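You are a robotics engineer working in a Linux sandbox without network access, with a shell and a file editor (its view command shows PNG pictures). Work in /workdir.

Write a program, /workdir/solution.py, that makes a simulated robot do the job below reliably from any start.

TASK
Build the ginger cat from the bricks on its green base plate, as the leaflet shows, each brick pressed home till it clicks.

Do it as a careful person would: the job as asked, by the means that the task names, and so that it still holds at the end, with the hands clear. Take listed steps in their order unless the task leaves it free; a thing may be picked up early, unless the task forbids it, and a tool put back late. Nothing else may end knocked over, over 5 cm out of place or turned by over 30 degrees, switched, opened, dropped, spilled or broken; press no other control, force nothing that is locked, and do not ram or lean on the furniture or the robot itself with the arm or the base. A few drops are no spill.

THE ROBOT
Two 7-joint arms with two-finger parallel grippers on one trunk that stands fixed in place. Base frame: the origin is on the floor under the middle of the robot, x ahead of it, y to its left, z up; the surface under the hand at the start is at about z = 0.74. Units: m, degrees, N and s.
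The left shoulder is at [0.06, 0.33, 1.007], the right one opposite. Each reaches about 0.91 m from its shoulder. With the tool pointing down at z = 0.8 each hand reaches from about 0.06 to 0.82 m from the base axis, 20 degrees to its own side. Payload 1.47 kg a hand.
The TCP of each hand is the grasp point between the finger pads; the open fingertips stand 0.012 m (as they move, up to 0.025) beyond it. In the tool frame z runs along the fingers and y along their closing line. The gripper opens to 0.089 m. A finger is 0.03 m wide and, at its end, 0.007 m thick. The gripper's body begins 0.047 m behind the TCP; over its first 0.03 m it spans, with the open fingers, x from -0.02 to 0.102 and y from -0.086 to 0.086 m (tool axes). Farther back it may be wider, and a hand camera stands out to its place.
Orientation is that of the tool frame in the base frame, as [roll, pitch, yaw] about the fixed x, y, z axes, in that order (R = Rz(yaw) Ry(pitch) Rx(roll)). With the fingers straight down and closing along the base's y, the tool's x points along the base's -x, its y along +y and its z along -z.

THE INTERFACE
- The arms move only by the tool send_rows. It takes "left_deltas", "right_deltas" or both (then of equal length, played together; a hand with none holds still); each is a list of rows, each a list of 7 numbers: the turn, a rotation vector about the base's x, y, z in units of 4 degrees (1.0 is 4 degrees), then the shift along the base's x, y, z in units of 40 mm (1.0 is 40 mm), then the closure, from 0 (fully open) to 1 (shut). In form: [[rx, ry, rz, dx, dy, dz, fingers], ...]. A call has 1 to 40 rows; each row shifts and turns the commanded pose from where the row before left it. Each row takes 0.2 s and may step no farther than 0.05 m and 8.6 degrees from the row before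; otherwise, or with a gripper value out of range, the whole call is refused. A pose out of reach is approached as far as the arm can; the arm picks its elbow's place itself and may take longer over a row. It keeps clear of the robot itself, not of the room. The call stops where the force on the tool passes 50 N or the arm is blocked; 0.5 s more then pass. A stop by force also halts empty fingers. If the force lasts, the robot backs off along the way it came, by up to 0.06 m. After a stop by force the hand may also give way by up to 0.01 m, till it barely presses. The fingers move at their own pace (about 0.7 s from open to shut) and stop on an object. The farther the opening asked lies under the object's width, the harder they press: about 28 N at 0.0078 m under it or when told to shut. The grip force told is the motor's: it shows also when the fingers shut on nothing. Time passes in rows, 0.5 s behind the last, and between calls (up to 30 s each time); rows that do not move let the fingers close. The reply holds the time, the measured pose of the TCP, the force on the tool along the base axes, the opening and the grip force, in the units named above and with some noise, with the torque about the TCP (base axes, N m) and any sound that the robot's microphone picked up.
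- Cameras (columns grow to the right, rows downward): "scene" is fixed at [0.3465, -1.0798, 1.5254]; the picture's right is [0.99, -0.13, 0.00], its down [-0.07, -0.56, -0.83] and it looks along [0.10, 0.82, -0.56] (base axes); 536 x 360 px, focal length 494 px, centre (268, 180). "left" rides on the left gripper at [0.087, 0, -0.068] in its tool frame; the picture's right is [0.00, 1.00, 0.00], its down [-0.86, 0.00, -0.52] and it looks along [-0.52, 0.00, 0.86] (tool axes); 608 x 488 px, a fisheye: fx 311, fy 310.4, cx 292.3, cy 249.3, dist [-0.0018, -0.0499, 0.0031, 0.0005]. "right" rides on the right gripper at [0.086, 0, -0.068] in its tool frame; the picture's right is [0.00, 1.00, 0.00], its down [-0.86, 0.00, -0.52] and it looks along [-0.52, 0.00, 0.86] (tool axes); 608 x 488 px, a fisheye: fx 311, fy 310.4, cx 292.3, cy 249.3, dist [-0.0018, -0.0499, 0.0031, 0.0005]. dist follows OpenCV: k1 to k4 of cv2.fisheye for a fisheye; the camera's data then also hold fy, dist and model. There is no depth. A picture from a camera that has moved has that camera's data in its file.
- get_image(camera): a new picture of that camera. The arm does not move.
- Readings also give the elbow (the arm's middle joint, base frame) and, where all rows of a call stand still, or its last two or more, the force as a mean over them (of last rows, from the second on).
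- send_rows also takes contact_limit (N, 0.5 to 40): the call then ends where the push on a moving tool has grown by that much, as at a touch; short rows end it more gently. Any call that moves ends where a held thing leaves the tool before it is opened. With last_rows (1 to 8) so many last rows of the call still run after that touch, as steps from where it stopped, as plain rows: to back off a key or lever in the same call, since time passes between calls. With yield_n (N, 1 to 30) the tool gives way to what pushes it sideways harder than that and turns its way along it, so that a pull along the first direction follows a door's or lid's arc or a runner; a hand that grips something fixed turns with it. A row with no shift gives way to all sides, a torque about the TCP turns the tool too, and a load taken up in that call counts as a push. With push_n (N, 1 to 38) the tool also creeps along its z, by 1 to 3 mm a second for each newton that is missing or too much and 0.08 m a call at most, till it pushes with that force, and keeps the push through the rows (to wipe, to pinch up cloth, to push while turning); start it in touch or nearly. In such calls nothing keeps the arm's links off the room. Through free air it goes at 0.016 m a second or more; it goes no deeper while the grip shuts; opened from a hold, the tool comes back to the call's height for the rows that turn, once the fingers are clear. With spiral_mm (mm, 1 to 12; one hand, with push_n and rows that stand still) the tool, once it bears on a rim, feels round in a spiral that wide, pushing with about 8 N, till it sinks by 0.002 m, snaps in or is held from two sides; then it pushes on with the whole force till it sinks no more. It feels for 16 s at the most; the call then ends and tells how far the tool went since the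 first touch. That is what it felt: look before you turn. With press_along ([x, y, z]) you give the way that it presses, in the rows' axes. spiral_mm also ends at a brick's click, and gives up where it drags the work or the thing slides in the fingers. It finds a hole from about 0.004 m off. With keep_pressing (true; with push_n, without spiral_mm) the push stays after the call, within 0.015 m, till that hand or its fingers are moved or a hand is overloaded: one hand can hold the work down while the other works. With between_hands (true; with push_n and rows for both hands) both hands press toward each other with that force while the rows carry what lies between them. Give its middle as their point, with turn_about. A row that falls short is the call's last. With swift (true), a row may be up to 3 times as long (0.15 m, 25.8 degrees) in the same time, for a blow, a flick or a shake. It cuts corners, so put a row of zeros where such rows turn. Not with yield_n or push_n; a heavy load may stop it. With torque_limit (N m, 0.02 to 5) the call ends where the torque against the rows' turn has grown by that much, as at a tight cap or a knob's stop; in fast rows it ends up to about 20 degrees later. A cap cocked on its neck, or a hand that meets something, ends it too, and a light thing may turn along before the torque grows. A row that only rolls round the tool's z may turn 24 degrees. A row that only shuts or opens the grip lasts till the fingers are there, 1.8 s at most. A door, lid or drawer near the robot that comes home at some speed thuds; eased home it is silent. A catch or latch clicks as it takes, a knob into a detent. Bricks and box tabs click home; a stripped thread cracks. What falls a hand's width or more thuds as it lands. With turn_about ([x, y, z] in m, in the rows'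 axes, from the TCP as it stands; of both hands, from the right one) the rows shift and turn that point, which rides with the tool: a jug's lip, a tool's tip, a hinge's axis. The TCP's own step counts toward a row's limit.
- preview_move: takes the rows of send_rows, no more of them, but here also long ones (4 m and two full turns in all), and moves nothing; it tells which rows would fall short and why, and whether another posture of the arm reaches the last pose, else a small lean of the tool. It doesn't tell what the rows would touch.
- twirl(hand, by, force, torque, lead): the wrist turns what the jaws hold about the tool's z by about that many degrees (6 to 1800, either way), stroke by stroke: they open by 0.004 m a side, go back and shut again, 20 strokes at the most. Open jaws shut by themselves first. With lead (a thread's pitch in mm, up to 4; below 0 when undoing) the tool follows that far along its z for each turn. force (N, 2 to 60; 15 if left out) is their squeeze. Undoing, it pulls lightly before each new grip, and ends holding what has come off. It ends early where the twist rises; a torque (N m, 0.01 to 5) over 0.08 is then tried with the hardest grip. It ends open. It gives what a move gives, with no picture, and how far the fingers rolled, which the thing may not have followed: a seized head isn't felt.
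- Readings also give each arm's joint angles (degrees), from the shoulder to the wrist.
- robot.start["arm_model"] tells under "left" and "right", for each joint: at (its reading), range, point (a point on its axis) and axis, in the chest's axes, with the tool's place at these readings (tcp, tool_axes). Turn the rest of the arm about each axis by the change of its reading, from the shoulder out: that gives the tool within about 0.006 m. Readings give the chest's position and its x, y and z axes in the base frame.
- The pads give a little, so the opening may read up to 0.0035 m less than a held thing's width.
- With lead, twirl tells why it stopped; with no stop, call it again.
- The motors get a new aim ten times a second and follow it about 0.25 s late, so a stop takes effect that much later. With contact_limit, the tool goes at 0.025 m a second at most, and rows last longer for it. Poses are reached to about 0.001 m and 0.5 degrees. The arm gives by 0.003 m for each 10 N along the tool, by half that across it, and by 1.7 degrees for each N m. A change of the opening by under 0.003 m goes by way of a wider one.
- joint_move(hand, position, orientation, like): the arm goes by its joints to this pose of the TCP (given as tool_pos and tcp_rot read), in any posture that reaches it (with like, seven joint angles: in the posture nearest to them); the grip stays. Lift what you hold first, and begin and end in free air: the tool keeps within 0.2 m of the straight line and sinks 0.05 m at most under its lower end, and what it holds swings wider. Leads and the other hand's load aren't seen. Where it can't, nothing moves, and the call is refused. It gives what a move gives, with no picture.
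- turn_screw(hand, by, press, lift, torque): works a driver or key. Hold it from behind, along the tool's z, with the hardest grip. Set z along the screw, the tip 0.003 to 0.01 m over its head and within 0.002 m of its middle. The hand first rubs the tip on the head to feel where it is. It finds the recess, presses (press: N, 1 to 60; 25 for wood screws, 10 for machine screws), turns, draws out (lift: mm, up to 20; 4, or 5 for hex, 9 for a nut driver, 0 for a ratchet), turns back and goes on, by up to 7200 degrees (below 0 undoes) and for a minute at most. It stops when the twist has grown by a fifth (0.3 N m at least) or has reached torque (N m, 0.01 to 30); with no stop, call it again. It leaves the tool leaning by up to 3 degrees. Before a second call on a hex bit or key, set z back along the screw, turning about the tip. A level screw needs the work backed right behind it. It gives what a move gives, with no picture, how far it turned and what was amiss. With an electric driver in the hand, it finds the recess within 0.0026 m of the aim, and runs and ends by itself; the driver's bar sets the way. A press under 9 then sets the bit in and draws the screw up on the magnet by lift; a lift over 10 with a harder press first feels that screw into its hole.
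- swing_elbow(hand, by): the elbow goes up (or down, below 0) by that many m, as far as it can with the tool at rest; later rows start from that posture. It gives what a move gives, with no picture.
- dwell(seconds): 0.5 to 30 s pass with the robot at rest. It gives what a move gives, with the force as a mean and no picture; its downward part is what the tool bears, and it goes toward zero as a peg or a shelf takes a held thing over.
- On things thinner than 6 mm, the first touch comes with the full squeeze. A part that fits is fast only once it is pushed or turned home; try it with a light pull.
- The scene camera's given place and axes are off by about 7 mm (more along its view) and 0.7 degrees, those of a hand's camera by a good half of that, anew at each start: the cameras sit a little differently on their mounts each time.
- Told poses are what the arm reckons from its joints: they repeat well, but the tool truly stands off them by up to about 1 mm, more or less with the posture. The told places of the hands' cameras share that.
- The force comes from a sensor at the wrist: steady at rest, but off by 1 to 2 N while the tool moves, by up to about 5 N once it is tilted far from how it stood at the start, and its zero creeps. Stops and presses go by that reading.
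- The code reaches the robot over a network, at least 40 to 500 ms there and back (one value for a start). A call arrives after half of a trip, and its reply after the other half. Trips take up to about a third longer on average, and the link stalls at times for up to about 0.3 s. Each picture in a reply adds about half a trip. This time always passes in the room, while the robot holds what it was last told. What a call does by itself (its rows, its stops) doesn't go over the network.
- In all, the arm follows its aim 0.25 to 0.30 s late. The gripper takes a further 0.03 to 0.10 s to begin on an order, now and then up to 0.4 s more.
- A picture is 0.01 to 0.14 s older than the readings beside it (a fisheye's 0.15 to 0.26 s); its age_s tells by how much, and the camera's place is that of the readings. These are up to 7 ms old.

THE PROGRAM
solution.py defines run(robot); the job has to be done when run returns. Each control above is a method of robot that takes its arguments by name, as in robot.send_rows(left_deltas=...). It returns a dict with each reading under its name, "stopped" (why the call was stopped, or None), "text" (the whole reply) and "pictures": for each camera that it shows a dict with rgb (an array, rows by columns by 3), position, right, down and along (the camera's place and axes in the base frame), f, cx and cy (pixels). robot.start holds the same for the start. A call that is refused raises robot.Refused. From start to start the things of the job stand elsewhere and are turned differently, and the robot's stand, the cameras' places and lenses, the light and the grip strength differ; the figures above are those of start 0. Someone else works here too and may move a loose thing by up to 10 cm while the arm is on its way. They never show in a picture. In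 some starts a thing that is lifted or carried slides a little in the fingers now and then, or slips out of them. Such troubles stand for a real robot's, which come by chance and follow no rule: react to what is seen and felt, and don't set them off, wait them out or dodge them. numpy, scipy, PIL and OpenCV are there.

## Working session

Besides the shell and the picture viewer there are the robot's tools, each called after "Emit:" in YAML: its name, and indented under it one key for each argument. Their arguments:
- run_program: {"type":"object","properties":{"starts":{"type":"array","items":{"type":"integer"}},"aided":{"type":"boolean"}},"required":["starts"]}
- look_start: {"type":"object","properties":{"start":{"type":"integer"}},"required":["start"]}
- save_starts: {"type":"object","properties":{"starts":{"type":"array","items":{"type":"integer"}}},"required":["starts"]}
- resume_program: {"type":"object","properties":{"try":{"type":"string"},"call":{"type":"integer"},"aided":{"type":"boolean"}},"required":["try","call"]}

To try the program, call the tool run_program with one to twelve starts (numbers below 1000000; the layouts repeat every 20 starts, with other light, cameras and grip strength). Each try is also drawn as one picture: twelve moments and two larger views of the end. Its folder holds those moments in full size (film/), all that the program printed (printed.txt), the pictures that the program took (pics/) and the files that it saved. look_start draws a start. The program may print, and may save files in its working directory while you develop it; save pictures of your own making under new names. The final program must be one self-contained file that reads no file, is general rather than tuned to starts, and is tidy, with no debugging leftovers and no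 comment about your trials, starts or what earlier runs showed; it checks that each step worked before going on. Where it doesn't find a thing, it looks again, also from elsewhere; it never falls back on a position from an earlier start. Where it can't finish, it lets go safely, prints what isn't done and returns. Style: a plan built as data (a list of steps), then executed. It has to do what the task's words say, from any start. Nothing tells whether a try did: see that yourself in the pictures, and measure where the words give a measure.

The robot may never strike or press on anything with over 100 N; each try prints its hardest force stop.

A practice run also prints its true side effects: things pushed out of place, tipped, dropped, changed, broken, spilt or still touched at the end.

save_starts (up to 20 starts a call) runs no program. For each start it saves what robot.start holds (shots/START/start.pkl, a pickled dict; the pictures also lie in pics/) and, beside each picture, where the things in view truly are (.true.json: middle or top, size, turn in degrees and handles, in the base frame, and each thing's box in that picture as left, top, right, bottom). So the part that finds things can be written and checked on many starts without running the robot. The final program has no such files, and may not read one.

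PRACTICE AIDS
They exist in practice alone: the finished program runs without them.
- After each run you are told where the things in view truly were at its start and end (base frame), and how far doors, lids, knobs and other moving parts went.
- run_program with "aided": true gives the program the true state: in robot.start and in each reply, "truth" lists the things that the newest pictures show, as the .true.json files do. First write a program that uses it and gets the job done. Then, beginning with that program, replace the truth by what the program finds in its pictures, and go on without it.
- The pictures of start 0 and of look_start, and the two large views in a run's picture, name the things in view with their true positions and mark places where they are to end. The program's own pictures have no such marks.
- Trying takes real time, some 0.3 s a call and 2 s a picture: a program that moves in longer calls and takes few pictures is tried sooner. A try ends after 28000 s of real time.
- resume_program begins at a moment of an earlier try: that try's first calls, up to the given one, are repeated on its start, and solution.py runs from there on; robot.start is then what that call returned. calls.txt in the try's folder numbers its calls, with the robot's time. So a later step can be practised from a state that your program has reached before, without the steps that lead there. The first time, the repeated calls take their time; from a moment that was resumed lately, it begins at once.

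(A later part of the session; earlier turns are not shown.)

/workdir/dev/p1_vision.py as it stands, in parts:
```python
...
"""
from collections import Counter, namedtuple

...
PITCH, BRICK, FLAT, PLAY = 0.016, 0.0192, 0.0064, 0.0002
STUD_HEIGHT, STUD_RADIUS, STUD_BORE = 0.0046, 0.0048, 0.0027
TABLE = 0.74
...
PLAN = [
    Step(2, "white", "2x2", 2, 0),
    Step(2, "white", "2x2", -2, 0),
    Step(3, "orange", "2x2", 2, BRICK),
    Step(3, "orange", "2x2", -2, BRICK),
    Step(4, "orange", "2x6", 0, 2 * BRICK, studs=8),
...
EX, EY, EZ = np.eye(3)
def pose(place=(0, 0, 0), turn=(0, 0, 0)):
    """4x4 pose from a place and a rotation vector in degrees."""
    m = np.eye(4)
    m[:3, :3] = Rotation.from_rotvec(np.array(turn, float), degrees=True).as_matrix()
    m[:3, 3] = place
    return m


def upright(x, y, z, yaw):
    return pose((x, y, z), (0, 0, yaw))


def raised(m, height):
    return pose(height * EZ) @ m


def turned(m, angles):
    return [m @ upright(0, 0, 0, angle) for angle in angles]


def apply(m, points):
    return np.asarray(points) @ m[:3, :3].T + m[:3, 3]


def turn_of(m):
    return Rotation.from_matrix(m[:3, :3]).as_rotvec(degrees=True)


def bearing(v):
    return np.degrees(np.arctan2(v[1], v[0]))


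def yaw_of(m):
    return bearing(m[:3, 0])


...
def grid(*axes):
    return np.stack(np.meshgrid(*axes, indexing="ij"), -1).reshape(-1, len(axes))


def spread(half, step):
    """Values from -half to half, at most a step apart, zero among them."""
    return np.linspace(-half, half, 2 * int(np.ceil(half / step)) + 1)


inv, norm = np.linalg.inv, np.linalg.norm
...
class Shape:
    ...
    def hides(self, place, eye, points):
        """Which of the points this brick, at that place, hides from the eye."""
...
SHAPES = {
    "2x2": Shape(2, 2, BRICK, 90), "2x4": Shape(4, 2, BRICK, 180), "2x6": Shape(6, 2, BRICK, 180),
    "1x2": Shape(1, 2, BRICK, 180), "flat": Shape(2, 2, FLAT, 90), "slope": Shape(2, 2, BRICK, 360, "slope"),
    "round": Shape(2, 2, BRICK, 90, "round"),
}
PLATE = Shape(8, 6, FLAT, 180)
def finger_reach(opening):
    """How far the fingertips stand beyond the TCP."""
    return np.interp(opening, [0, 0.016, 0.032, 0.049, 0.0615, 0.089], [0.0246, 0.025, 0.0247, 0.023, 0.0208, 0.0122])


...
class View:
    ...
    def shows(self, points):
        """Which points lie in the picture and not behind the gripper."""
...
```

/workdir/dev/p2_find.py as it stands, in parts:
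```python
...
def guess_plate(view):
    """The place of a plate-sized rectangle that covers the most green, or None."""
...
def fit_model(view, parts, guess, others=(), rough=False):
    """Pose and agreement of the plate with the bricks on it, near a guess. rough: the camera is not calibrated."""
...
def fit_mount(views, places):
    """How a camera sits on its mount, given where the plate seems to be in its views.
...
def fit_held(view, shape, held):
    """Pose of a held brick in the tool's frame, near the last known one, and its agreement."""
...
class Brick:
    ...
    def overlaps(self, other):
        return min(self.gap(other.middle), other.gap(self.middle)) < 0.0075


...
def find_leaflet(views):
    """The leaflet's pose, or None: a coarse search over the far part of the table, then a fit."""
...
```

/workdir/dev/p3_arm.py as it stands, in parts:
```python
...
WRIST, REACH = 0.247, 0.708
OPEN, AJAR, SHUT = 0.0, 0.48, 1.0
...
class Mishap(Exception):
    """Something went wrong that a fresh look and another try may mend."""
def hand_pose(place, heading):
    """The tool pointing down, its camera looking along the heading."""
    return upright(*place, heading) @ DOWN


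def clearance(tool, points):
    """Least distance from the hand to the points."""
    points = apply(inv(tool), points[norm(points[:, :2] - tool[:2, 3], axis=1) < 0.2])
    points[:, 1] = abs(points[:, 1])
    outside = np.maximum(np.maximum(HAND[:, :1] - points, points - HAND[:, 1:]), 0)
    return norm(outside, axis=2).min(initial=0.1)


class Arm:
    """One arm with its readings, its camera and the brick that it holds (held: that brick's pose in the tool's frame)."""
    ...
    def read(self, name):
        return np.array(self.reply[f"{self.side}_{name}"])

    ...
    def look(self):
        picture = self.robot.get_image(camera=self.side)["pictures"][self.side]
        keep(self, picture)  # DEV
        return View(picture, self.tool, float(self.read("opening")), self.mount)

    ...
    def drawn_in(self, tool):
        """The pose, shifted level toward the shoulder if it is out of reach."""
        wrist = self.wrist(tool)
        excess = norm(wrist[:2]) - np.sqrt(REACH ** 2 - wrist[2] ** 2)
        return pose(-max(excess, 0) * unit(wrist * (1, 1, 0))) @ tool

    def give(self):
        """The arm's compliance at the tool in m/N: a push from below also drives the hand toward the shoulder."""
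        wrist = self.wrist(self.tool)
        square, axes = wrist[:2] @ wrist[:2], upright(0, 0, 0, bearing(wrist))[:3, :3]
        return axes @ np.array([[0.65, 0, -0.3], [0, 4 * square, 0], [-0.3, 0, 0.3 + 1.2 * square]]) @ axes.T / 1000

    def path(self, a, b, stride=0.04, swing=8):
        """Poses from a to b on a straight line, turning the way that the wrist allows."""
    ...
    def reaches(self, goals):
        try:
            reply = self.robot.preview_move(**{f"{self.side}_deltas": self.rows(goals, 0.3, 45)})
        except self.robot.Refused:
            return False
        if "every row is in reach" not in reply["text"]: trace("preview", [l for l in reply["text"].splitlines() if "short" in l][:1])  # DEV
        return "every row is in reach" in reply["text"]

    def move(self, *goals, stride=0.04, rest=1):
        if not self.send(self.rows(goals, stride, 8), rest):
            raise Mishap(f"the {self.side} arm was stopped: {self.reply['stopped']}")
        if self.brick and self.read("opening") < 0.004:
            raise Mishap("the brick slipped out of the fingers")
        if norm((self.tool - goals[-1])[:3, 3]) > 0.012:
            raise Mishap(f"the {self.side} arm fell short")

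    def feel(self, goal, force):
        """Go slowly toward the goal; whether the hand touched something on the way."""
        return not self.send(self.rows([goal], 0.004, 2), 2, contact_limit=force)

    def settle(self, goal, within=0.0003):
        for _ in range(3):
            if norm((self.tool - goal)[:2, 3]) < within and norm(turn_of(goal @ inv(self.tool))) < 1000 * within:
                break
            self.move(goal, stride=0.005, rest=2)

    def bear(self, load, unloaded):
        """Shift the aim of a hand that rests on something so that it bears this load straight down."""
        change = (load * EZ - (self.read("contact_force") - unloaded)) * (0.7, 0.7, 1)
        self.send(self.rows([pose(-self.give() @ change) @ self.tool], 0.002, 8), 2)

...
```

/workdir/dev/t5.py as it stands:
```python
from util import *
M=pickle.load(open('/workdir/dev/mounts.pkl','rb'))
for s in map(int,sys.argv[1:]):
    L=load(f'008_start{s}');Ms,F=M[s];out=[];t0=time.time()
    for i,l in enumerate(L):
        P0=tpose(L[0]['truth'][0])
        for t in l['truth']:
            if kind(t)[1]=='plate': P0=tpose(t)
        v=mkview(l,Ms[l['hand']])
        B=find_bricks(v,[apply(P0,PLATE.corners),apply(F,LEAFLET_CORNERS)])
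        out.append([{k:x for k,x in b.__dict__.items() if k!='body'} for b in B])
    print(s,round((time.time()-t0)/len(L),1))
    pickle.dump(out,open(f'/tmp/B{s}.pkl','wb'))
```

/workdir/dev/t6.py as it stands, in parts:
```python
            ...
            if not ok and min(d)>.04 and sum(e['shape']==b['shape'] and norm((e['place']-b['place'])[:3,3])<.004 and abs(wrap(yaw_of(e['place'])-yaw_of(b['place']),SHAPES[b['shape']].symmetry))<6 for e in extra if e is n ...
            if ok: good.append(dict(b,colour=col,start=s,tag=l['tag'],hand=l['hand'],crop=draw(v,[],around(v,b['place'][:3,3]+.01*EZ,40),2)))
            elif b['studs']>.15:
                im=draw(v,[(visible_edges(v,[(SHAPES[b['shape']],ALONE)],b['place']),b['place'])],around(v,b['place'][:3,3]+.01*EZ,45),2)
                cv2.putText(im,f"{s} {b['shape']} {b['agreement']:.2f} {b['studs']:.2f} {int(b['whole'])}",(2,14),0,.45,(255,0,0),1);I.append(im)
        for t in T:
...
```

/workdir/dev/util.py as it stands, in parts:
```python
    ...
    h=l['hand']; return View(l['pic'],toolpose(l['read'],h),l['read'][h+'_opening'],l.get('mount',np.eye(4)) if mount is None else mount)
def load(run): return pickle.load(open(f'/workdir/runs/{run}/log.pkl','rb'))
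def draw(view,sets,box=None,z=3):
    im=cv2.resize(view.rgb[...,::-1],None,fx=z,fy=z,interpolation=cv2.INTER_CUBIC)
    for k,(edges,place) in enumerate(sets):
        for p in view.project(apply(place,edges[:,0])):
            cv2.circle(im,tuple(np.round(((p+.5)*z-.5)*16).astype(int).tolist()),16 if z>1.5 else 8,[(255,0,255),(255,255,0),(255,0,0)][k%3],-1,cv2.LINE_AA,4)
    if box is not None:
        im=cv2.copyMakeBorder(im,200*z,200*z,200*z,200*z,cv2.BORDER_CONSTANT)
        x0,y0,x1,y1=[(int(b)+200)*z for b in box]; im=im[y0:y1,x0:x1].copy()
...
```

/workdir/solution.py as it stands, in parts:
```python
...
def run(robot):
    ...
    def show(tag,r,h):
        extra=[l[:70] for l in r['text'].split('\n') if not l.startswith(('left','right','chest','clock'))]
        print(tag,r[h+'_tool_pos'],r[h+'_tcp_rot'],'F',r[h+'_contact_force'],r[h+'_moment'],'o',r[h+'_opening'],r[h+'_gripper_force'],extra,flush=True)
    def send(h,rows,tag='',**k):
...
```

```bash
cd /workdir/dev; python - <<'E'
s=open('p3_arm.py').read()
s=s.replace("[[0.65, 0, -0.3], [0, 4 * square, 0], [-0.3, 0,","[[0.65, 0, 0.3], [0, 4 * square, 0], [0.3, 0,").replace("drives the hand toward the shoulder","drives the hand outward")
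open('p3_arm.py','w').write(s)
E
cat > p4_job.py <<'E'
# ---------------------------------------------------------------------------------------------------- what is known

def name_of(step):
    return f"{step.colour} {step.shape} of panel {step.panel}"


def seat_of(step):
    """The pose of a step's brick in the plate's frame."""
    return upright(step.along * PITCH, 0, FLAT + step.height, step.turn)


def parts_of(steps):
    return [(PLATE, ALONE)] + [(SHAPES[step.shape], seat_of(step)) for step in steps]


class Table:
    """What the pictures have shown: the plate (its x toward the cat's head), the leaflet and the loose bricks."""

    def __init__(self):
        self.plate = self.leaflet = None
        self.built, self.bricks, self.ground = [], [], []

    @property
    def top(self):
        """The height of the highest stud."""
        return TABLE + STUD_HEIGHT + max([BRICK] + [m[2, 3] + shape.height for shape, m in parts_of(self.built)])

    def model(self, steps):
        return [] if self.plate is None else [(shape, self.plate @ m) for shape, m in parts_of(steps)]

    def obstacles(self, steps, without=None):
        """Points on everything that stands on the table once these steps are built."""
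        things = self.model(steps) + [(brick.body, brick.place) for brick in self.bricks if brick is not without]
        points = [apply(m, shape.edges[::2, 0]) for shape, m in things] + [np.zeros((0, 3))]
        return np.concatenate(points + ([] if self.leaflet is None else [apply(self.leaflet, LEAFLET.points)]))

    def lacks(self, steps):
        return Counter((step.colour, step.shape) for step in steps) - Counter(brick.kind for brick in self.bricks)

    def note_plate(self, view, others=(), rough=False):
        """The pose of the plate in this view, or None: it is sought where it was, then wherever there is green."""
        parts = parts_of(self.built)
        fits = [] if self.plate is None else [fit_model(view, parts, self.plate, others, rough)]
        if rough or not fits or fits[0][1] < 0.4:
            guess = guess_plate(view)
            if guess is not None:
                guesses = turned(guess, (0, 180))
                if self.plate is not None:
                    guesses.sort(key=lambda g: -g[:3, 0] @ self.plate[:3, 0])
                fits.append(fit_model(view, parts, guesses[0], others, rough))
        place, quality = max(fits, key=lambda fit: fit[1], default=(None, 0))
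        trace("plate", [f[1] for f in fits], None if place is None else (place[:3, 3] * 1000, yaw_of(place), turn_of(upright(0, 0, 0, -yaw_of(place)) @ place)[:2]))  # DEV
        if quality < CONVINCING:
            return None
        self.plate = upright(*place[:2, 3], TABLE, yaw_of(place))
        return place

    def note_bricks(self, view, others=()):
        """Bring the loose bricks up to date with what this view shows."""
        solids = self.model(self.built) + list(others)

        def in_sight(brick):
            return not any(shape.hides(m, view.eye, brick.corners).mean() > 0.2 for shape, m in solids[1:])

        def plain(brick):
            sight = view.eye - brick.middle
            return view.shows(brick.corners).all() and norm(sight[:2]) < 0.8 * sight[2] and in_sight(brick)

        seen = list(filter(in_sight, find_bricks(view, solids + ([] if self.leaflet is None else [(LEAFLET, self.leaflet)]))))
        for old in list(self.bricks):
            rivals = [new for new in seen if new.overlaps(old)]
            if not rivals and not plain(old):
                continue
            if rivals and all(new.distance > 0.22 and new.score < old.score for new in rivals):
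                seen = [new for new in seen if new not in rivals]
            else:
                if not rivals or rivals[0].kind != old.kind: trace("dropped from the map", old.kind, old.middle, [r.kind for r in rivals])  # DEV
                self.bricks.remove(old)
        self.bricks += seen
        self.ground += [brick.middle[:2] for brick in seen if brick.agreement > 0.4]

    def free_spots(self, radius):
        """Spots between the places where bricks were seen, with their room beyond the radius, well off the plate."""
        spots = grid(*(np.arange(low, high, 0.02) for low, high in WORK_AREA.T))
        hull = cv2.convexHull(np.array(self.ground + [self.plate[:2, 3]], np.float32))
        spots = spots[[cv2.pointPolygonTest(hull, tuple(map(float, spot)), True) > 0.02 for spot in spots]]
        points, cat = self.obstacles([])[::3, :2], apply(self.plate, grid(spread(0.064, 0.01), [0], [0]))[:, :2]
        room = [min(norm(points - spot, axis=1).min(), norm(cat - spot, axis=1).min() - 0.06) - radius for spot in spots]
        return [(spot, free) for spot, free in zip(spots, room) if free > 0.008]


# ---------------------------------------------------------------------------------------------------- the job

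# A way to fetch a brick: grip is the tool's pose in the frame of the brick turned by spin; roll leans the hand
# sideways while it picks; goal is the tool's pose at the seat, or None if the brick first goes to a better place.
Way = namedtuple("Way", "cost arm brick spin grip roll goal")
LOOK, RELAY = 0.055, 4
SURVEY = [(0.47, -0.03, 90), (0.47, 0.17, 90), (0.47, 0.37, 90)]
FURTHER = [(0.45, 0.53, 90), (0.28, 0.45, 100), (0.28, 0.2, 100), (0.28, 0.0, 100), (0.6, 0.05, 30), (0.63, 0.3, 50)]


def grips_for(step):
    """(cost, grip) for a step's brick: across the cat's width, the fingers clear of its neighbour and its seat."""
    body = SHAPES[step.shape]
    for heading in (0, 180):
        for pitch in (0, 8, -8, 16, -16):
            dip = 0.015 * np.sin(np.radians(abs(pitch)))
            height = dip + (0.0065 if step.height == 0 else 0.2 * body.height)
            along = -np.cos(np.radians(step.turn)) * step.beside * (0.018 + dip - body.half[0])
            if height < body.height - 0.002:
                yield (pitch / 8) ** 2, pose((along, 0, height), (0, pitch, 0)) @ hand_pose((0, 0, finger_reach(0.032)), heading)


def pick_pose(brick, spin, grip, roll):
    lean = pose((0, 0, 0.02), (roll, 0, 0)) @ pose((0, 0, -0.02))
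    return raised(brick.place @ upright(0, 0, 0, spin) @ grip @ lean, 0.016 * np.sin(np.radians(abs(roll))))


def cost_of(arm, tool, obstacles):
    strain = arm.strain(tool)
    if strain == np.inf:
        return strain
    room = clearance(tool, obstacles)
    return strain + (max(0.012 - room, 0) / 0.005) ** 2 if room > 0.0015 else np.inf


class Job:
    def __init__(self, robot):
        self.robot, self.table = robot, Table()
        self.arms = [Arm(robot, "right"), Arm(robot, "left")]

    # ------------------------------------------------ moving

    def route(self, arm, start, goal):
        """Up, across at the lowest height that keeps the hand clear, and down to the goal."""
        obstacles = self.table.obstacles(self.table.built)[::2]
        lowest = max(start[2, 3], goal[2, 3], self.table.top + 0.044)
        for z in np.arange(lowest, max(lowest, 1.06) + 0.01, 0.02):
            up, over = (arm.drawn_in(raised(end, z - end[2, 3])) for end in (start, goal))
            if all(clearance(tool, obstacles) > 0.01 for tool in arm.path(up, over, 0.02, 10)):
                break
        return [up, over, goal]

    def make_way(self, arm):
        for other in self.arms:
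            if other is not arm and norm((other.tool - other.rest)[:3, 3]) > 0.02:
                other.move(*self.route(other, other.tool, other.rest))

    def travel(self, arm, goal):
        self.make_way(arm)
        route = self.route(arm, arm.tool, goal)
        arm.move(*route, rest=2)

    def look_from(self, arm, place, heading):
        """A view from near this pose: within reach, and raised if the hand would touch something there."""
        tool = arm.drawn_in(hand_pose((*place[:2], max(place[2], self.table.top + 0.07)), heading))
        obstacles = self.table.obstacles(self.table.built)
        while clearance(tool, obstacles) < 0.025:
            tool = arm.drawn_in(raised(tool, 0.02))
        self.travel(arm, tool)
        return arm.look()

    def views(self, spots, arms):
        for arm in arms:
            for x, y, heading in spots:
                yield arm, self.look_from(arm, (x, arm.sign * y, 0.94), arm.sign * heading)

    # ------------------------------------------------ looking

    def survey(self):
        """Find the leaflet and the plate, calibrate both cameras and map the bricks."""
        table = self.table
        for arm in self.arms:
            arm.move(arm.rest)
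        views = list(self.views(SURVEY, self.arms))
        table.leaflet = find_leaflet([view for _, view in views if abs(view.tool[1, 3]) < 0.25])
        sightings = {arm: [] for arm in self.arms}
        for arm, view in views:
            place = table.note_plate(view, rough=True)
            if place is not None:
                sightings[arm].append((view, place))
        if table.plate is None:
            self.find_plate(self.arms, rough=True)
        for arm in reversed(self.arms):
            self.calibrate(arm, sightings[arm])
        table.plate = min(turned(table.plate, (0, 180)),
                          key=lambda plate: min(norm(apply(plate, 0.05 * EX) - arm.shoulder) for arm in self.arms))
        for arm, view in views:
            view.camera = view.told @ arm.mount
            table.note_bricks(view)
        trace("survey", len(table.bricks), "lacks", dict(table.lacks(PLAN)))  # DEV
        self.find_bricks(PLAN)

    def calibrate(self, arm, sightings):
        """Measure how the camera sits on the hand, from views of the plate that must agree with each other."""
        table = self.table
        for _ in range(4):
            for twist, aside in ((40, 0.04), (100, -0.04), (170, 0.04), (240, -0.04)):
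                middle = table.plate[:3, 3]
                if twist > 120 and norm((middle - arm.shoulder)[:2]) > REACH + 0.03:
                    continue
                heading = bearing(middle - arm.shoulder) + arm.sign * twist
                view = self.look_from(arm, apply(upright(*middle, heading), (0.03, aside, 0.15)), heading)
                place = table.note_plate(view, rough=True)
                if place is not None:
                    sightings.append((view, place))
            if len(sightings) < 2:
                self.find_plate([arm], rough=True)
                continue
            mount, plate, misfit = fit_mount(*zip(*sightings))
            trace("mount", arm.side, len(sightings), mount[:3, 3] * 1000, turn_of(mount), misfit)  # DEV
            if misfit < 1.2:
                arm.mount, table.plate = mount, plate
                return
            sightings = []
        raise Mishap(f"the {arm.side} camera could not be calibrated")

    def find_plate(self, arms, rough=False):
        for arm, view in self.views(SURVEY + FURTHER, arms):
            if self.table.note_plate(view, self.in_hand(arm), rough) is not None:
                return
        raise Mishap("the base plate was not found")

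    def find_bricks(self, steps):
        """Look from further places till the bricks of these steps are known."""
        views = chain(self.views(FURTHER, self.arms), self.views(SURVEY, self.arms))
        while self.table.lacks(steps):
            _, view = next(views, (None, None))
            if view is None:
                return
            self.table.note_plate(view)
            self.table.note_bricks(view)

    @staticmethod
    def in_hand(arm):
        return [(arm.brick.body, arm.tool @ arm.held)] if arm.brick else []

    # ------------------------------------------------ fetching

    def ways(self, brick, step, built, rolls=(0, 7, -7, 13, -13)):
        """The ways to fetch this brick for a step while those steps are built, best first."""
        obstacles = self.table.obstacles(built, brick)
        obstacles = obstacles[norm(obstacles[:, :2] - brick.middle[:2], axis=1) < 0.2]
        leaflet = np.zeros((0, 3)) if self.table.leaflet is None else apply(self.table.leaflet, LEAFLET.points)
        seat, ways = self.table.plate @ seat_of(step), []
        options = [(arm, grip, cost, cost_of(arm, seat @ grip, leaflet)) for arm in self.arms for cost, grip in grips_for(step)]
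        easiest = min(grip_cost + seat_cost for _, _, grip_cost, seat_cost in options)
        for arm, grip, grip_cost, seat_cost in options:
            for spin, roll in grid(range(0, 360, brick.body.symmetry), rolls):
                cost = grip_cost + (roll / 5) ** 2 + cost_of(arm, pick_pose(brick, spin, grip, roll), obstacles)
                ways += [Way(cost + seat_cost, arm, brick, spin, grip, roll, seat @ grip),
                         Way(cost + easiest + RELAY, arm, brick, spin, grip, roll, None)]
        return sorted((way for way in ways if way.cost < np.inf), key=lambda way: way.cost)

    def choose(self, ways):
        """The first of the ways that the arm can follow to its end."""
        for way in ways[:20]:
            arm, pick = way.arm, pick_pose(*way[2:6])
            self.make_way(arm)
            goals = self.route(arm, arm.tool, pick) + ([] if way.goal is None else self.route(arm, pick, way.goal))
            if arm.reaches(goals):
                trace("way", way.cost, arm.side, way.brick.kind, way.brick.middle, "twist", arm.twist(pick), None if way.goal is None else arm.twist(way.goal), "lean", np.degrees(np.arcsin(way.grip[0, 2])), way.roll)  # DEV
                return way
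        raise Mishap("no hand can get at the brick")

    def pick(self, way):
        """Look at the brick from close by, grip it and lift it."""
        arm, table = way.arm, self.table
        arm.closure = AJAR
        planned = pick_pose(*way[2:6])
        self.travel(arm, arm.drawn_in(raised(planned, LOOK)))
        if way.brick in table.bricks:
            table.bricks.remove(way.brick)
        table.note_bricks(arm.look())
        brick = next((b for b in table.bricks if b.kind == way.brick.kind and norm(b.middle - way.brick.middle) < 0.008), None)
        if brick is None:
            raise Mishap("the brick is not where it was seen")
        tool = min((pick_pose(brick, spin, way.grip, way.roll) for spin in range(0, 360, brick.body.symmetry)),
                   key=lambda tool: norm(turn_of(tool @ inv(planned))))
        trace("close-up", (brick.middle - way.brick.middle) * 1000, turn_of(tool @ inv(planned))[2], brick.agreement, "room", clearance(tool, table.obstacles(table.built, brick)))  # DEV
        if norm(turn_of(tool @ inv(planned))) > 10 or clearance(tool, table.obstacles(table.built, brick)) < 0.001:
            raise Mishap("the brick cannot be gripped as planned")
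        arm.move(raised(tool, 0.03), stride=0.02)
        if arm.feel(tool, 6):
            raise Mishap("the fingers met something beside the brick")
        arm.move(tool, rest=0)
        arm.grip(SHUT)
        trace("gripped", arm.read("opening"), arm.read("gripper_force"), arm.read("contact_force"), (inv(tool) @ arm.tool)[:3, 3] * 1000, turn_of(inv(tool) @ arm.tool))  # DEV
        if abs(arm.read("opening") - 2 * brick.body.half[1]) > 0.003:
            arm.grip(AJAR)
            raise Mishap("the fingers did not close on the brick's sides")
        off = inv(arm.tool) @ tool
        arm.brick, arm.held = brick, pose(off[:3, 3] * (1, 0, 1), turn_of(off) * EY) @ inv(way.grip)
        table.bricks.remove(brick)
        arm.move(arm.drawn_in(raised(tool, 0.03)), stride=0.015)

    def put_down(self, arm, step):
        """Set the held brick on a free spot from which it is easy to fetch for this step."""
        table, brick = self.table, arm.brick
        obstacles, options = table.obstacles(PLAN), []

        def promise(entry):
            spot, room = entry
            return min(room, 0.035) - 0.3 * max(max(norm(spot - a.shoulder[:2]) for a in self.arms) - 0.6, 0)

        for spot, _ in sorted(table.free_spots(norm(brick.body.half)), key=promise)[:-13:-3]:
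            for yaw in range(0, 360, 45):
                brick.place = upright(*spot, TABLE, yaw)
                cost = cost_of(arm, brick.place @ inv(arm.held), obstacles)
                if cost < np.inf:
                    onward = min([way.cost for way in self.ways(brick, step, PLAN, [0])] + [100])
                    options.append((cost + onward, brick.place))
        for _, place in sorted(options, key=lambda option: option[0]):
            tool = place @ inv(arm.held)
            if not arm.reaches(self.route(arm, arm.tool, tool)):
                continue
            self.travel(arm, arm.drawn_in(raised(tool, LOOK)))
            view = arm.look()
            self.note_held(arm, view)
            table.note_bricks(view, self.in_hand(arm))
            brick.place = place
            if brick.gap(table.obstacles(table.built)).min() < 0.006:
                continue
            trace("put down", arm.side, brick.kind, place[:2, 3], yaw_of(place))  # DEV
            tool = place @ inv(arm.held)
            arm.move(raised(tool, 0.03), stride=0.02)
            arm.feel(raised(tool, -0.002), 4)
            self.let_go(arm)
            table.bricks.append(brick)
            return
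        raise Mishap("there is no free spot for the brick")

    def let_go(self, arm):
        arm.brick = None
        arm.grip(AJAR)
        arm.move(arm.drawn_in(raised(arm.tool, 0.035)), stride=0.012, rest=2)

    def make_room(self):
        """Move the bricks away that no hand could get at beside the finished cat."""
        for step in PLAN[len(self.table.built) + 1:]:
            for brick in [brick for brick in self.table.bricks if brick.kind == (step.colour, step.shape)]:
                if brick in self.table.bricks and norm(brick.middle - self.table.plate[:3, 3]) < 0.2:
                    now, later = self.ways(brick, step, self.table.built), self.ways(brick, step, PLAN)
                    if now and (not later or later[0].cost > now[0].cost + RELAY):
                        way = self.choose([way for way in now if way.goal is None])
                        self.pick(way)
                        self.put_down(way.arm, step)

    def fetch(self, step):
        """Get the step's brick into a hand that can build it in; returns that arm."""
        for _ in range(3):
            self.find_bricks([step])
            bricks = [brick for brick in self.table.bricks if brick.kind == (step.colour, step.shape)]
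            if not bricks:
                raise Mishap("no such brick was found")
            way = self.choose(sorted((way for brick in bricks for way in self.ways(brick, step, self.table.built)),
                                     key=lambda way: way.cost))
            self.pick(way)
            if way.goal is not None:
                return way.arm
            self.put_down(way.arm, step)
        raise Mishap("the brick could not be brought to the plate")

    # ------------------------------------------------ building

    @staticmethod
    def note_held(arm, view):
        """Measure how the brick sits in the fingers; whether the view shows it clearly."""
        held, quality = fit_held(view, arm.brick.shape, arm.held)
        if quality > CONVINCING:
            arm.held = held
        return quality > CONVINCING

    def measure_seat(self, arm, step):
        """The step's seat and the held brick, measured in one picture."""
        view = arm.look()
        if not self.note_held(arm, view):
            raise Mishap("the brick sits askew in the fingers")
        plate = self.table.note_plate(view, self.in_hand(arm))
        return None if plate is None else plate @ seat_of(step)

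    def line_up(self, arm, step):
        """Bring the held brick just over the studs of its seat; returns the seat's pose."""
        table = self.table

        def over(seat, height, gap):
            return pose(height * EZ - step.beside * gap * table.plate[:3, 0]) @ seat @ inv(arm.held)

        def stays(seat, before):
            return seat is not None and norm((seat - before)[:3, 3]) < 0.006 and norm(turn_of(seat @ inv(before))) < 5

        for _ in range(5):
            expected = table.plate @ seat_of(step)
            high = table.top + 0.012 - expected[2, 3]
            self.travel(arm, over(expected, high, 0))
            first = self.measure_seat(arm, step)
            if first is None:
                self.find_plate([arm])
            if not stays(first, expected):
                continue
            arm.move(over(first, high - 0.004, 0.002), stride=0.005)
            if arm.feel(over(first, 0.009, 0.002), 5):
                continue
            seat = self.measure_seat(arm, step)
            if stays(seat, first):
                trace("seat change", (inv(first) @ seat)[:3, 3] * 1000, turn_of(inv(first) @ seat))  # DEV
                arm.move(over(seat, 0.007, 0.0002), stride=0.002, rest=2)
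                arm.settle(over(seat, 0.0062, 0.0002))
                return seat
        raise Mishap("the brick could not be lined up with its seat")

    def press(self, arm, step, seat):
        """Press the lined-up brick down with a growing force, then ease off; whether it clicked."""
        unloaded, clicked = arm.read("contact_force"), False
        state(arm, seat, unloaded, "hover")  # DEV
        arm.move(raised(seat, 0.003) @ inv(arm.held), stride=0.0015, rest=2)
        state(arm, seat, unloaded, "touch")  # DEV
        for share in (0.3, 0.55, 0.75, 0.9, 1, 1):
            arm.bear(share * (3 * step.studs + 8), unloaded)
            state(arm, seat, unloaded, share)  # DEV
            if arm.clicked:
                clicked = True
                break
        arm.bear(1, unloaded)
        state(arm, seat, unloaded, "eased")  # DEV
        trace("seated?", (inv(self.measure_seat(arm, step)) @ arm.tool @ arm.held)[:3, 3] * 1000)  # DEV
        return clicked

    def add(self, step):
        """Fetch the step's brick and press it home."""
        arm = self.fetch(step)
        for _ in range(3):
            if self.press(arm, step, self.line_up(arm, step)):
                self.table.built.append(step)
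                self.let_go(arm)
                return
        raise Mishap("the brick did not click")

    def build(self):
        self.survey()
        for step in PLAN:
            for tries_left in reversed(range(6)):
                try:
                    trace("==", name_of(step))  # DEV
                    for arm in self.arms:
                        if arm.brick and arm.read("opening") < 0.004:
                            arm.brick = None
                        if arm.brick:
                            self.put_down(arm, step)
                    if step.height == 2 * BRICK:
                        self.make_room()
                    if step not in self.table.built:
                        self.add(step)
                    break
                except Mishap as mishap:
                    print(f"{name_of(step)}: {mishap}")
                    if not tries_left:
                        raise


def run(robot):
    job = Job(robot)
    try:
        job.build()
    except (Mishap, robot.Refused) as trouble:
        print("Stopped:", trouble)
        print("Not done:", ", ".join(name_of(step) for step in PLAN if step not in job.table.built))
    job.make_way(None)
E
sed -i 's/^from collections import Counter, namedtuple/&\nfrom itertools import chain/' p1_vision.py
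cat > devtail.py <<'E'


import pickle, time, traceback
LOG, T0 = [], time.time()
def _f(v):
    if isinstance(v, (float, np.floating)) or (isinstance(v, np.ndarray) and v.ndim == 0): return f"{float(v):.3g}"
    if isinstance(v, np.ndarray): return "[" + " ".join(f"{x:.3f}" if abs(v).max() < 1.0 and v.size == 3 and v[2] > .7 and v[0] > .1 else f"{x:.2f}" for x in v.ravel()) + "]"
    if isinstance(v, (list, tuple)): return "(" + " ".join(map(_f, v)) + ")"
    return str(v)
def trace(*a):
    with open("trace.txt", "a") as f: print(f"{NCALL[0]}/{len(LOG) - 1}", *map(_f, a), file=f)
NCALL, JOB = [0], []
def keep(arm, picture):
    t = JOB[0].table
    pic = dict(picture); pic["rgb"] = cv2.imencode(".png", picture["rgb"])[1]
    LOG.append(dict(tag="", hand=arm.side, pic=pic, read={k: v for k, v in arm.reply.items() if k not in ("pictures", "truth")}, mount=arm.mount,
                    held=arm.held, shape=arm.brick and arm.brick.shape, plate=t.plate, leaflet=t.leaflet, built=len(t.built), bricks=[(b.kind, b.place) for b in t.bricks], call=NCALL[0]))
def heard(arm):
    extra = [l[:150] for l in arm.reply["text"].splitlines() if not l.startswith(("left", "right", "chest", "clock"))]
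    if extra or arm.reply["stopped"]: trace("   !", arm.side, extra, arm.read("tool_pos"), arm.read("contact_force"), arm.read("opening"))
def state(arm, seat, unloaded, tag):
    d = inv(seat) @ arm.tool @ arm.held
    trace("     ", tag, d[:3, 3] * 1000, turn_of(d), "F", (arm.read("contact_force") - unloaded) @ seat[:3, :3], *((("J", arm.read("joint angles").round().astype(int).tolist(), "t", arm.reply["clock"], int(time.time() - T0)),) if tag == "hover" else ()))
class Proxy:
    def __init__(self, robot): self._r = robot
    def __getattr__(self, name):
        if name not in ("start", "Refused"): NCALL[0] += 1
        return getattr(self._r, name)
_run, _init = run, Job.__init__
def _i(self, robot): _init(self, robot); JOB.append(self)
Job.__init__ = _i
def run(robot):
    try: _run(Proxy(robot))
    except Exception: print(traceback.format_exc()[-900:])
    finally:
        pickle.dump(LOG, open("log.pkl", "wb"))
        print("built", len(JOB[0].table.built), "calls", NCALL[0], "pics", len(LOG), "real", int(time.time() - T0), "cpu", int(time.process_time()))
E
cat > build.py <<'E'
import sys,glob
src="\n\n".join(open(f).read().rstrip("\n")+"\n" for f in sorted(glob.glob('/workdir/dev/p[0-9]_*.py')))
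if 'final' in sys.argv: src="".join(l for l in src.splitlines(True) if not l.rstrip().endswith('# DEV'))
else:
    src+=open('/workdir/dev/devtail.py').read()
    for f in sys.argv[1:]: src+=open(f).read()
compile(src,'solution.py','exec');open('/workdir/solution.py','w').write(src);print(len(src.splitlines()),'lines')
E
python - <<'E'
s=open('util.py').read()
s=s.replace("def load(run): return pickle.load(open(f'/workdir/runs/{run}/log.pkl','rb'))","""def load(run):
    L=pickle.load(open(f'/workdir/runs/{run}/log.pkl','rb'))
    for l in L:
        if l['pic']['rgb'].ndim<3: l['pic']['rgb']=cv2.imdecode(l['pic']['rgb'],1)
    return L
def trace(*a):
    if VERB: print(*a)
VERB=0""")
open('util.py','w').write(s)
E
python build.py
python - <<'E'
s=open('t5.py').read().replace("[apply(P0,PLATE.corners),apply(F,LEAFLET_CORNERS)]","[(PLATE,P0),(LEAFLET,F)]");open('t5.py','w').write(s)
s=open('t6.py').read().replace(" {int(b['whole'])}"," {b['colour'][:2]}").replace("if ok: good","if ok and col==b['colour']: good").replace(",'busy'","");open('t6.py','w').write(s)
E
export OMP_NUM_THREADS=1 OPENBLAS_NUM_THREADS=1; (python t5.py 0 1 2 3 5 & python t5.py 6 10 11 14 15; wait) | tr '\n' ' '; python t6.py
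```

```text
1291 lines
6 3.3 10 3.2 11 4.1 14 3.8 15 2.6 0 3.6 1 4.3 2 3.0 3 4.4 5 3.6 578 14 4
agreement [0.3   0.362 0.395 0.434 0.526]
studs [0.153 0.17  0.193 0.267 0.407]
```

View /workdir/m.png

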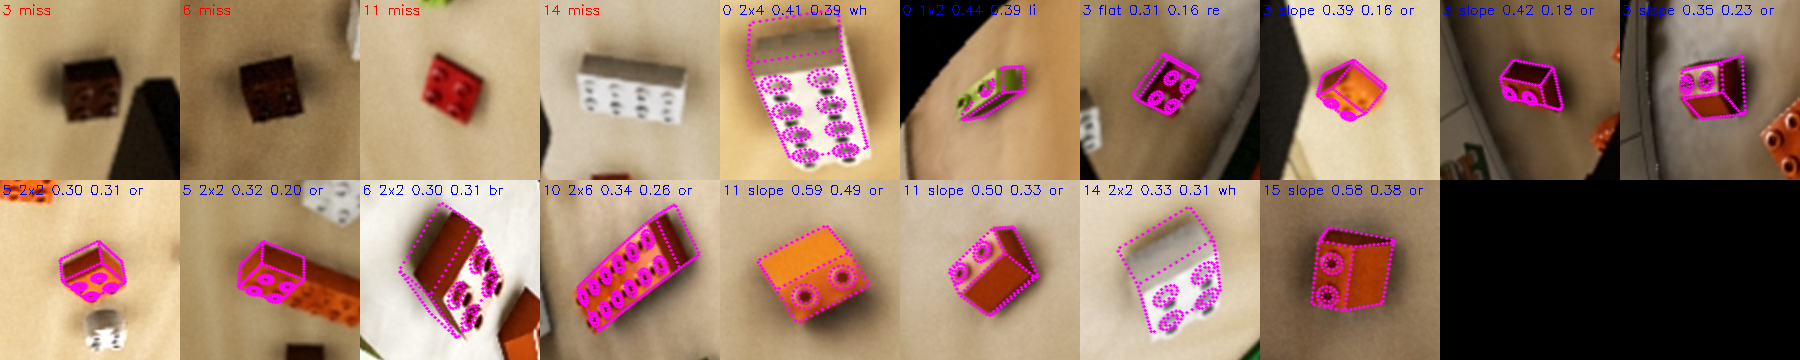

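Emit:
run_program:
  starts: [108]

```text
start 108: the program ran to its end; ended at 442 s after 243 calls; force stops 0; side effects: brick cat is still touched; picture: runs/010_start108/film.png
truly, at the start (base frame, m): green base plate middle [0.375, -0.067, 0.745], turned -108.0 degrees; white two-by-two brick middle [0.228, -0.147, 0.752], turned 99.0 degrees; white two-by-two brick middle [0.489, -0.11, 0.752], turned 70.0 degrees; orange two-by-two brick middle [0.428, 0.383, 0.752], turned 97.0 degrees; orange two-by-two brick middle [0.44, -0.201, 0.752], turned -151.0 degrees; orange two-by-six brick middle [0.333, 0.093, 0.752], turned 168.0 degrees; orange two-by-two brick middle [0.417, -0.34, 0.752], turned -18.0 degrees; brown two-by-two brick middle [0.464, 0.047, 0.752], turned 40.0 degrees; white two-by-two brick middle [0.295, 0.16, 0.752], turned 153.0 degrees; orange two-by-two brick middle [0.267, -0.224, 0.752], turned 62.0 degrees; red two-by-two building plate middle [0.325, 0.339, 0.745], turned 101.0 degrees; brown two-by-two brick middle [0.506, 0.231, 0.752], turned -125.0 degrees; white two-by-four brick middle [0.25, -0.034, 0.752], turned -106.0 degrees; light green one-by-two brick middle [0.554, 0.307, 0.752], turned -84.0 degrees; orange two-by-two brick middle [0.69, 0.165, 0.752], turned -35.0 degrees; light green one-by-two brick middle [0.593, 0.074, 0.752], turned 123.0 degrees
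truly, at the end (base frame, m): green base plate middle [0.349, 0.438, 0.945], turned 90.0 degrees; white two-by-two brick middle [0.35, 0.47, 0.959], turned 0.0 degrees; white two-by-two brick middle [0.35, 0.47, 0.98], turned 0.0 degrees; orange two-by-two brick middle [0.428, 0.383, 0.752], turned 97.0 degrees; orange two-by-two brick middle [0.44, -0.201, 0.752], turned -151.0 degrees; orange two-by-six brick middle [0.333, 0.093, 0.752], turned 168.0 degrees; orange two-by-two brick middle [0.417, -0.34, 0.752], turned -18.0 degrees; brown two-by-two brick middle [0.464, 0.047, 0.752], turned 40.0 degrees; white two-by-two brick middle [0.295, 0.16, 0.752], turned 153.0 degrees; orange two-by-two brick middle [0.267, -0.224, 0.752], turned 62.0 degrees; red two-by-two building plate middle [0.325, 0.339, 0.745], turned 101.0 degrees; brown two-by-two brick middle [0.506, 0.231, 0.752], turned -125.0 degrees; white two-by-four brick middle [0.25, -0.034, 0.752], turned -106.0 degrees; light green one-by-two brick middle [0.554, 0.307, 0.752], turned -84.0 degrees; orange two-by-two brick middle [0.69, 0.165, 0.752], turned -35.0 degrees; light green one-by-two brick middle [0.593, 0.074, 0.752], turned 123.0 degrees
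white 2x2 of panel 2: the base plate was not found
white 2x2 of panel 2: the brick is not where it was seen
white 2x2 of panel 2: the brick could not be lined up with its seat
white 2x2 of panel 2: the brick could not be lined up with its seat
white 2x2 of panel 2: the brick could not be lined up with its seat
white 2x2 of panel 2: the brick could not be lined up with its seat
Stopped: the brick could not be lined up with its seat
Not done: white 2x2 of panel 2, white 2x2 of panel 2, orange 2x2 of panel 3, orange 2x2 of panel 3, orange 2x6 of panel 4, white 2x2 of panel 5, brown 2x2 of panel 5, orange 2x2 of panel 5, red flat of panel 6, orange 2x2 of panel 6, white 2x4 of panel 7, brown 2x2 of panel 7, lime 1x2 of panel 8, orange 2x2 of panel 8, lime 1x2 of panel 8, orange slope of panel 9, orange slope of panel 9, white round of panel 9
built 0 calls 243 pics 61 real 526 cpu 82
```

```bash
cd /workdir; head -70 runs/010_start108/trace.txt | cut -c1-230
```

```text
15/5 leaflet score 96.5
15/5 plate (0.426) ([370.86 -68.00 738.83] 71.8 [0.56 -0.22])
15/5 plate (0.486 0.463) ([371.14 -67.82 740.02] 71.7 [0.58 -0.24])
15/5 plate (0) ([371.14 -67.82 740.00] 71.7 [0.00 0.00])
15/5 plate (0.442 0.463) ([378.00 -66.59 734.15] 71.7 [0.28 0.39])
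15/5 plate (0) ([378.00 -66.59 740.00] 71.7 [0.00 0.00])
15/5 plate (0) ([378.00 -66.59 740.00] 71.7 [0.00 0.00])
17/6 plate (0.632 0.632) ([374.89 -71.75 733.96] 71.8 [0.29 -0.02])
19/7 plate (0.622 0.622) ([378.00 -69.44 733.72] 71.7 [0.18 0.34])
21/8 plate (0.625 0.625) ([376.85 -65.03 734.04] 71.7 [-0.09 -0.08])
23/9 plate (0.606 0.606) ([372.26 -64.72 733.85] 71.7 [0.39 -0.60])
23/9 mount left 5 [3.28 1.54 -6.09] [-0.10 0.10 -0.02] 0.175
26/10 plate (0.605 0.605) ([374.89 -70.71 738.68] 71.9 [0.08 -0.06])
28/11 plate (0.587 0.587) ([372.20 -69.25 738.71] 72 [0.42 -0.18])
30/12 plate (0.568 0.568) ([371.76 -65.92 739.15] 71.9 [0.71 -0.33])
32/13 plate (0.584 0.584) ([374.90 -64.60 739.20] 71.9 [0.50 -0.42])
32/13 mount right 6 [1.81 -0.57 -1.11] [-0.17 0.26 0.13] 0.244
32/13 dropped from the map (brown 2x2) [0.254 -0.019 0.750] ((white 2x4))
32/13 dropped from the map (orange 2x2) [0.516 -0.022 0.750] ((white round))
32/13 survey 18 lacks {}
32/13 == white 2x2 of panel 2
33/13 way 1.26 right (white 2x2) [0.227 -0.147 0.750] twist 218 145 lean 7.02e-15 0
35/14 close-up [0.31 0.18 -0.26] 0.179 0.615 room 0.0225
39/14 gripped 0.0315 27.4 [0.00 0.30 0.60] [-0.07 0.18 0.33] [-0.10 -0.30 -0.09]
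42/15 held [-0.01 -0.64 -0.01] [0.00 -0.03 -0.29] 0.504 free [0.87 -0.72 -0.68] [-0.02 -1.39 -0.18] 0.559
42/15 plate (0.655) ([374.19 -67.28 739.65] -108 [-0.13 0.04])
45/16 held [0.58 0.47 0.01] [-0.00 -0.01 0.24] 0.615 free [0.46 0.48 0.17] [-0.02 -0.05 0.23] 0.612
45/16 plate (0.64) ([374.40 -67.55 739.69] -108 [-0.13 0.03])
45/16 seat change [0.18 0.29 0.05] [0.00 -0.01 0.01]
49/16       hover [0.15 0.80 6.06] [0.30 0.27 -0.02] F [0.00 0.00 0.00] (J (67 5 -29 148 7 27 -40) t 128 158)
50/16       touch [0.30 -0.86 3.77] [-0.20 -0.13 -0.01] F [-0.06 -0.13 1.10]
51/16       0.3 [0.30 -0.81 3.76] [-0.10 -0.13 -0.01] F [1.03 -1.57 7.90]
52/16       0.55 [0.29 -0.85 3.76] [0.10 0.17 -0.01] F [-0.66 1.66 7.10]
53/16       0.75 [0.35 -0.85 3.76] [0.10 0.07 -0.01] F [1.22 -0.59 17.20]
54/16       0.9 [0.33 -0.82 3.76] [0.10 0.27 -0.01] F [0.21 -1.02 18.70]
55/16       1 [0.35 -0.83 3.76] [0.20 0.47 -0.01] F [-1.45 1.49 17.50]
56/16       1 [0.42 -0.86 3.76] [0.20 0.17 -0.01] F [0.78 0.42 21.20]
57/16       eased [0.53 -0.77 3.76] [-0.20 -0.03 -0.01] F [-0.54 0.03 2.90]
58/17 held [-0.23 0.08 0.00] [0.00 -0.01 0.06] 0.625 free [-0.30 0.09 0.10] [0.01 -0.02 0.06] 0.622
58/17 plate (0.629) ([374.46 -67.60 739.72] -108 [-0.09 -0.03])
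58/17 seated? [0.28 -0.77 3.71]
60/18 held [-0.11 0.33 -0.00] [-0.00 -0.03 0.24] 0.582 free [0.02 0.31 -0.05] [-0.03 -0.32 0.18] 0.584
60/18 plate (0.664) ([374.57 -67.67 739.68] -108 [-0.10 0.01])
63/19 held [-0.42 -0.13 0.00] [0.00 -0.01 0.00] 0.603 free [-0.38 -0.13 -0.02] [0.02 -0.05 0.01] 0.603
63/19 plate (0.632) ([374.66 -67.57 739.54] -108 [-0.11 -0.01])
63/19 seat change [-0.13 0.05 -0.13] [-0.01 -0.02 0.00]
67/19       hover [0.18 -0.07 5.89] [0.28 -0.13 0.27] F [0.00 0.00 0.00] (J (66 5 -28 148 6 27 -39) t 151 183)
68/19       touch [0.32 0.54 3.59] [-0.22 -0.13 0.28] F [-0.38 -0.12 0.10]
69/19       0.3 [-0.15 -0.25 2.59] [-0.12 0.07 0.28] F [0.13 0.88 4.30]
70/19       0.55 [-0.12 -0.14 2.09] [-0.02 0.37 0.28] F [-0.85 0.34 9.20]
71/19       0.75 [-0.11 -0.14 0.40] [0.08 0.57 0.28] F [-1.66 1.86 9.80]
72/19       0.9 [0.14 -0.08 -0.10] [0.08 0.47 0.28] F [-0.56 0.42 15.90]
73/19       1 [0.14 -0.08 -0.10] [0.08 0.47 0.28] F [-0.76 -0.60 20.40]
74/19       1 [0.17 -0.12 -0.10] [0.18 0.47 0.27] F [-0.71 1.20 20.00]
75/19       eased [0.45 0.35 -0.11] [-0.12 -0.03 0.28] F [0.92 -0.23 3.20]
76/20 held [0.24 -0.41 -0.00] [-0.00 0.00 0.10] 0.58 free [0.84 -0.50 -0.70] [0.01 0.16 -0.15] 0.59
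76/20 plate (0.616) ([374.57 -67.06 739.74] -108 [-0.13 -0.02])
76/20 seated? [1.14 0.16 -0.31]
78/21 held [0.22 0.19 0.00] [-0.00 0.02 -0.06] 0.561 free [0.03 0.18 0.10] [0.01 0.32 -0.06] 0.558
78/21 plate (0.044 0.0626) ([378.46 -47.09 738.83] 162 [0.02 0.00])
80/22 plate (0.0348 0.0226) ([375.25 -75.83 740.35] -110 [-0.00 0.00])
82/23 plate (0.0241 0.0682) ([405.73 -108.96 739.64] -180 [0.01 0.01])
84/24 plate (0 0.0582) ([407.14 -344.00 740.82] 180 [0.01 -0.01])
86/25 plate (0 0.0501) ([386.67 -563.24 739.80] 179 [0.00 0.01])
88/26 plate (0 0.0218) ([253.71 -471.20 739.80] -179 [0.00 0.01])
90/27 plate (0.038 0.0197) ([370.33 -116.49 738.89] -101 [-0.01 0.01])
92/28 plate (0.0125 0.0218) ([312.87 70.40 739.54] -177 [-0.00 -0.00])
94/29 plate (0.0302 0.0226) ([422.42 -45.89 740.10] -110 [-0.00 -0.00])
96/30 plate (0 0.0214) ([556.99 -280.34 739.77] -178 [0.00 -0.00])
96/30 == white 2x2 of panel 2
```

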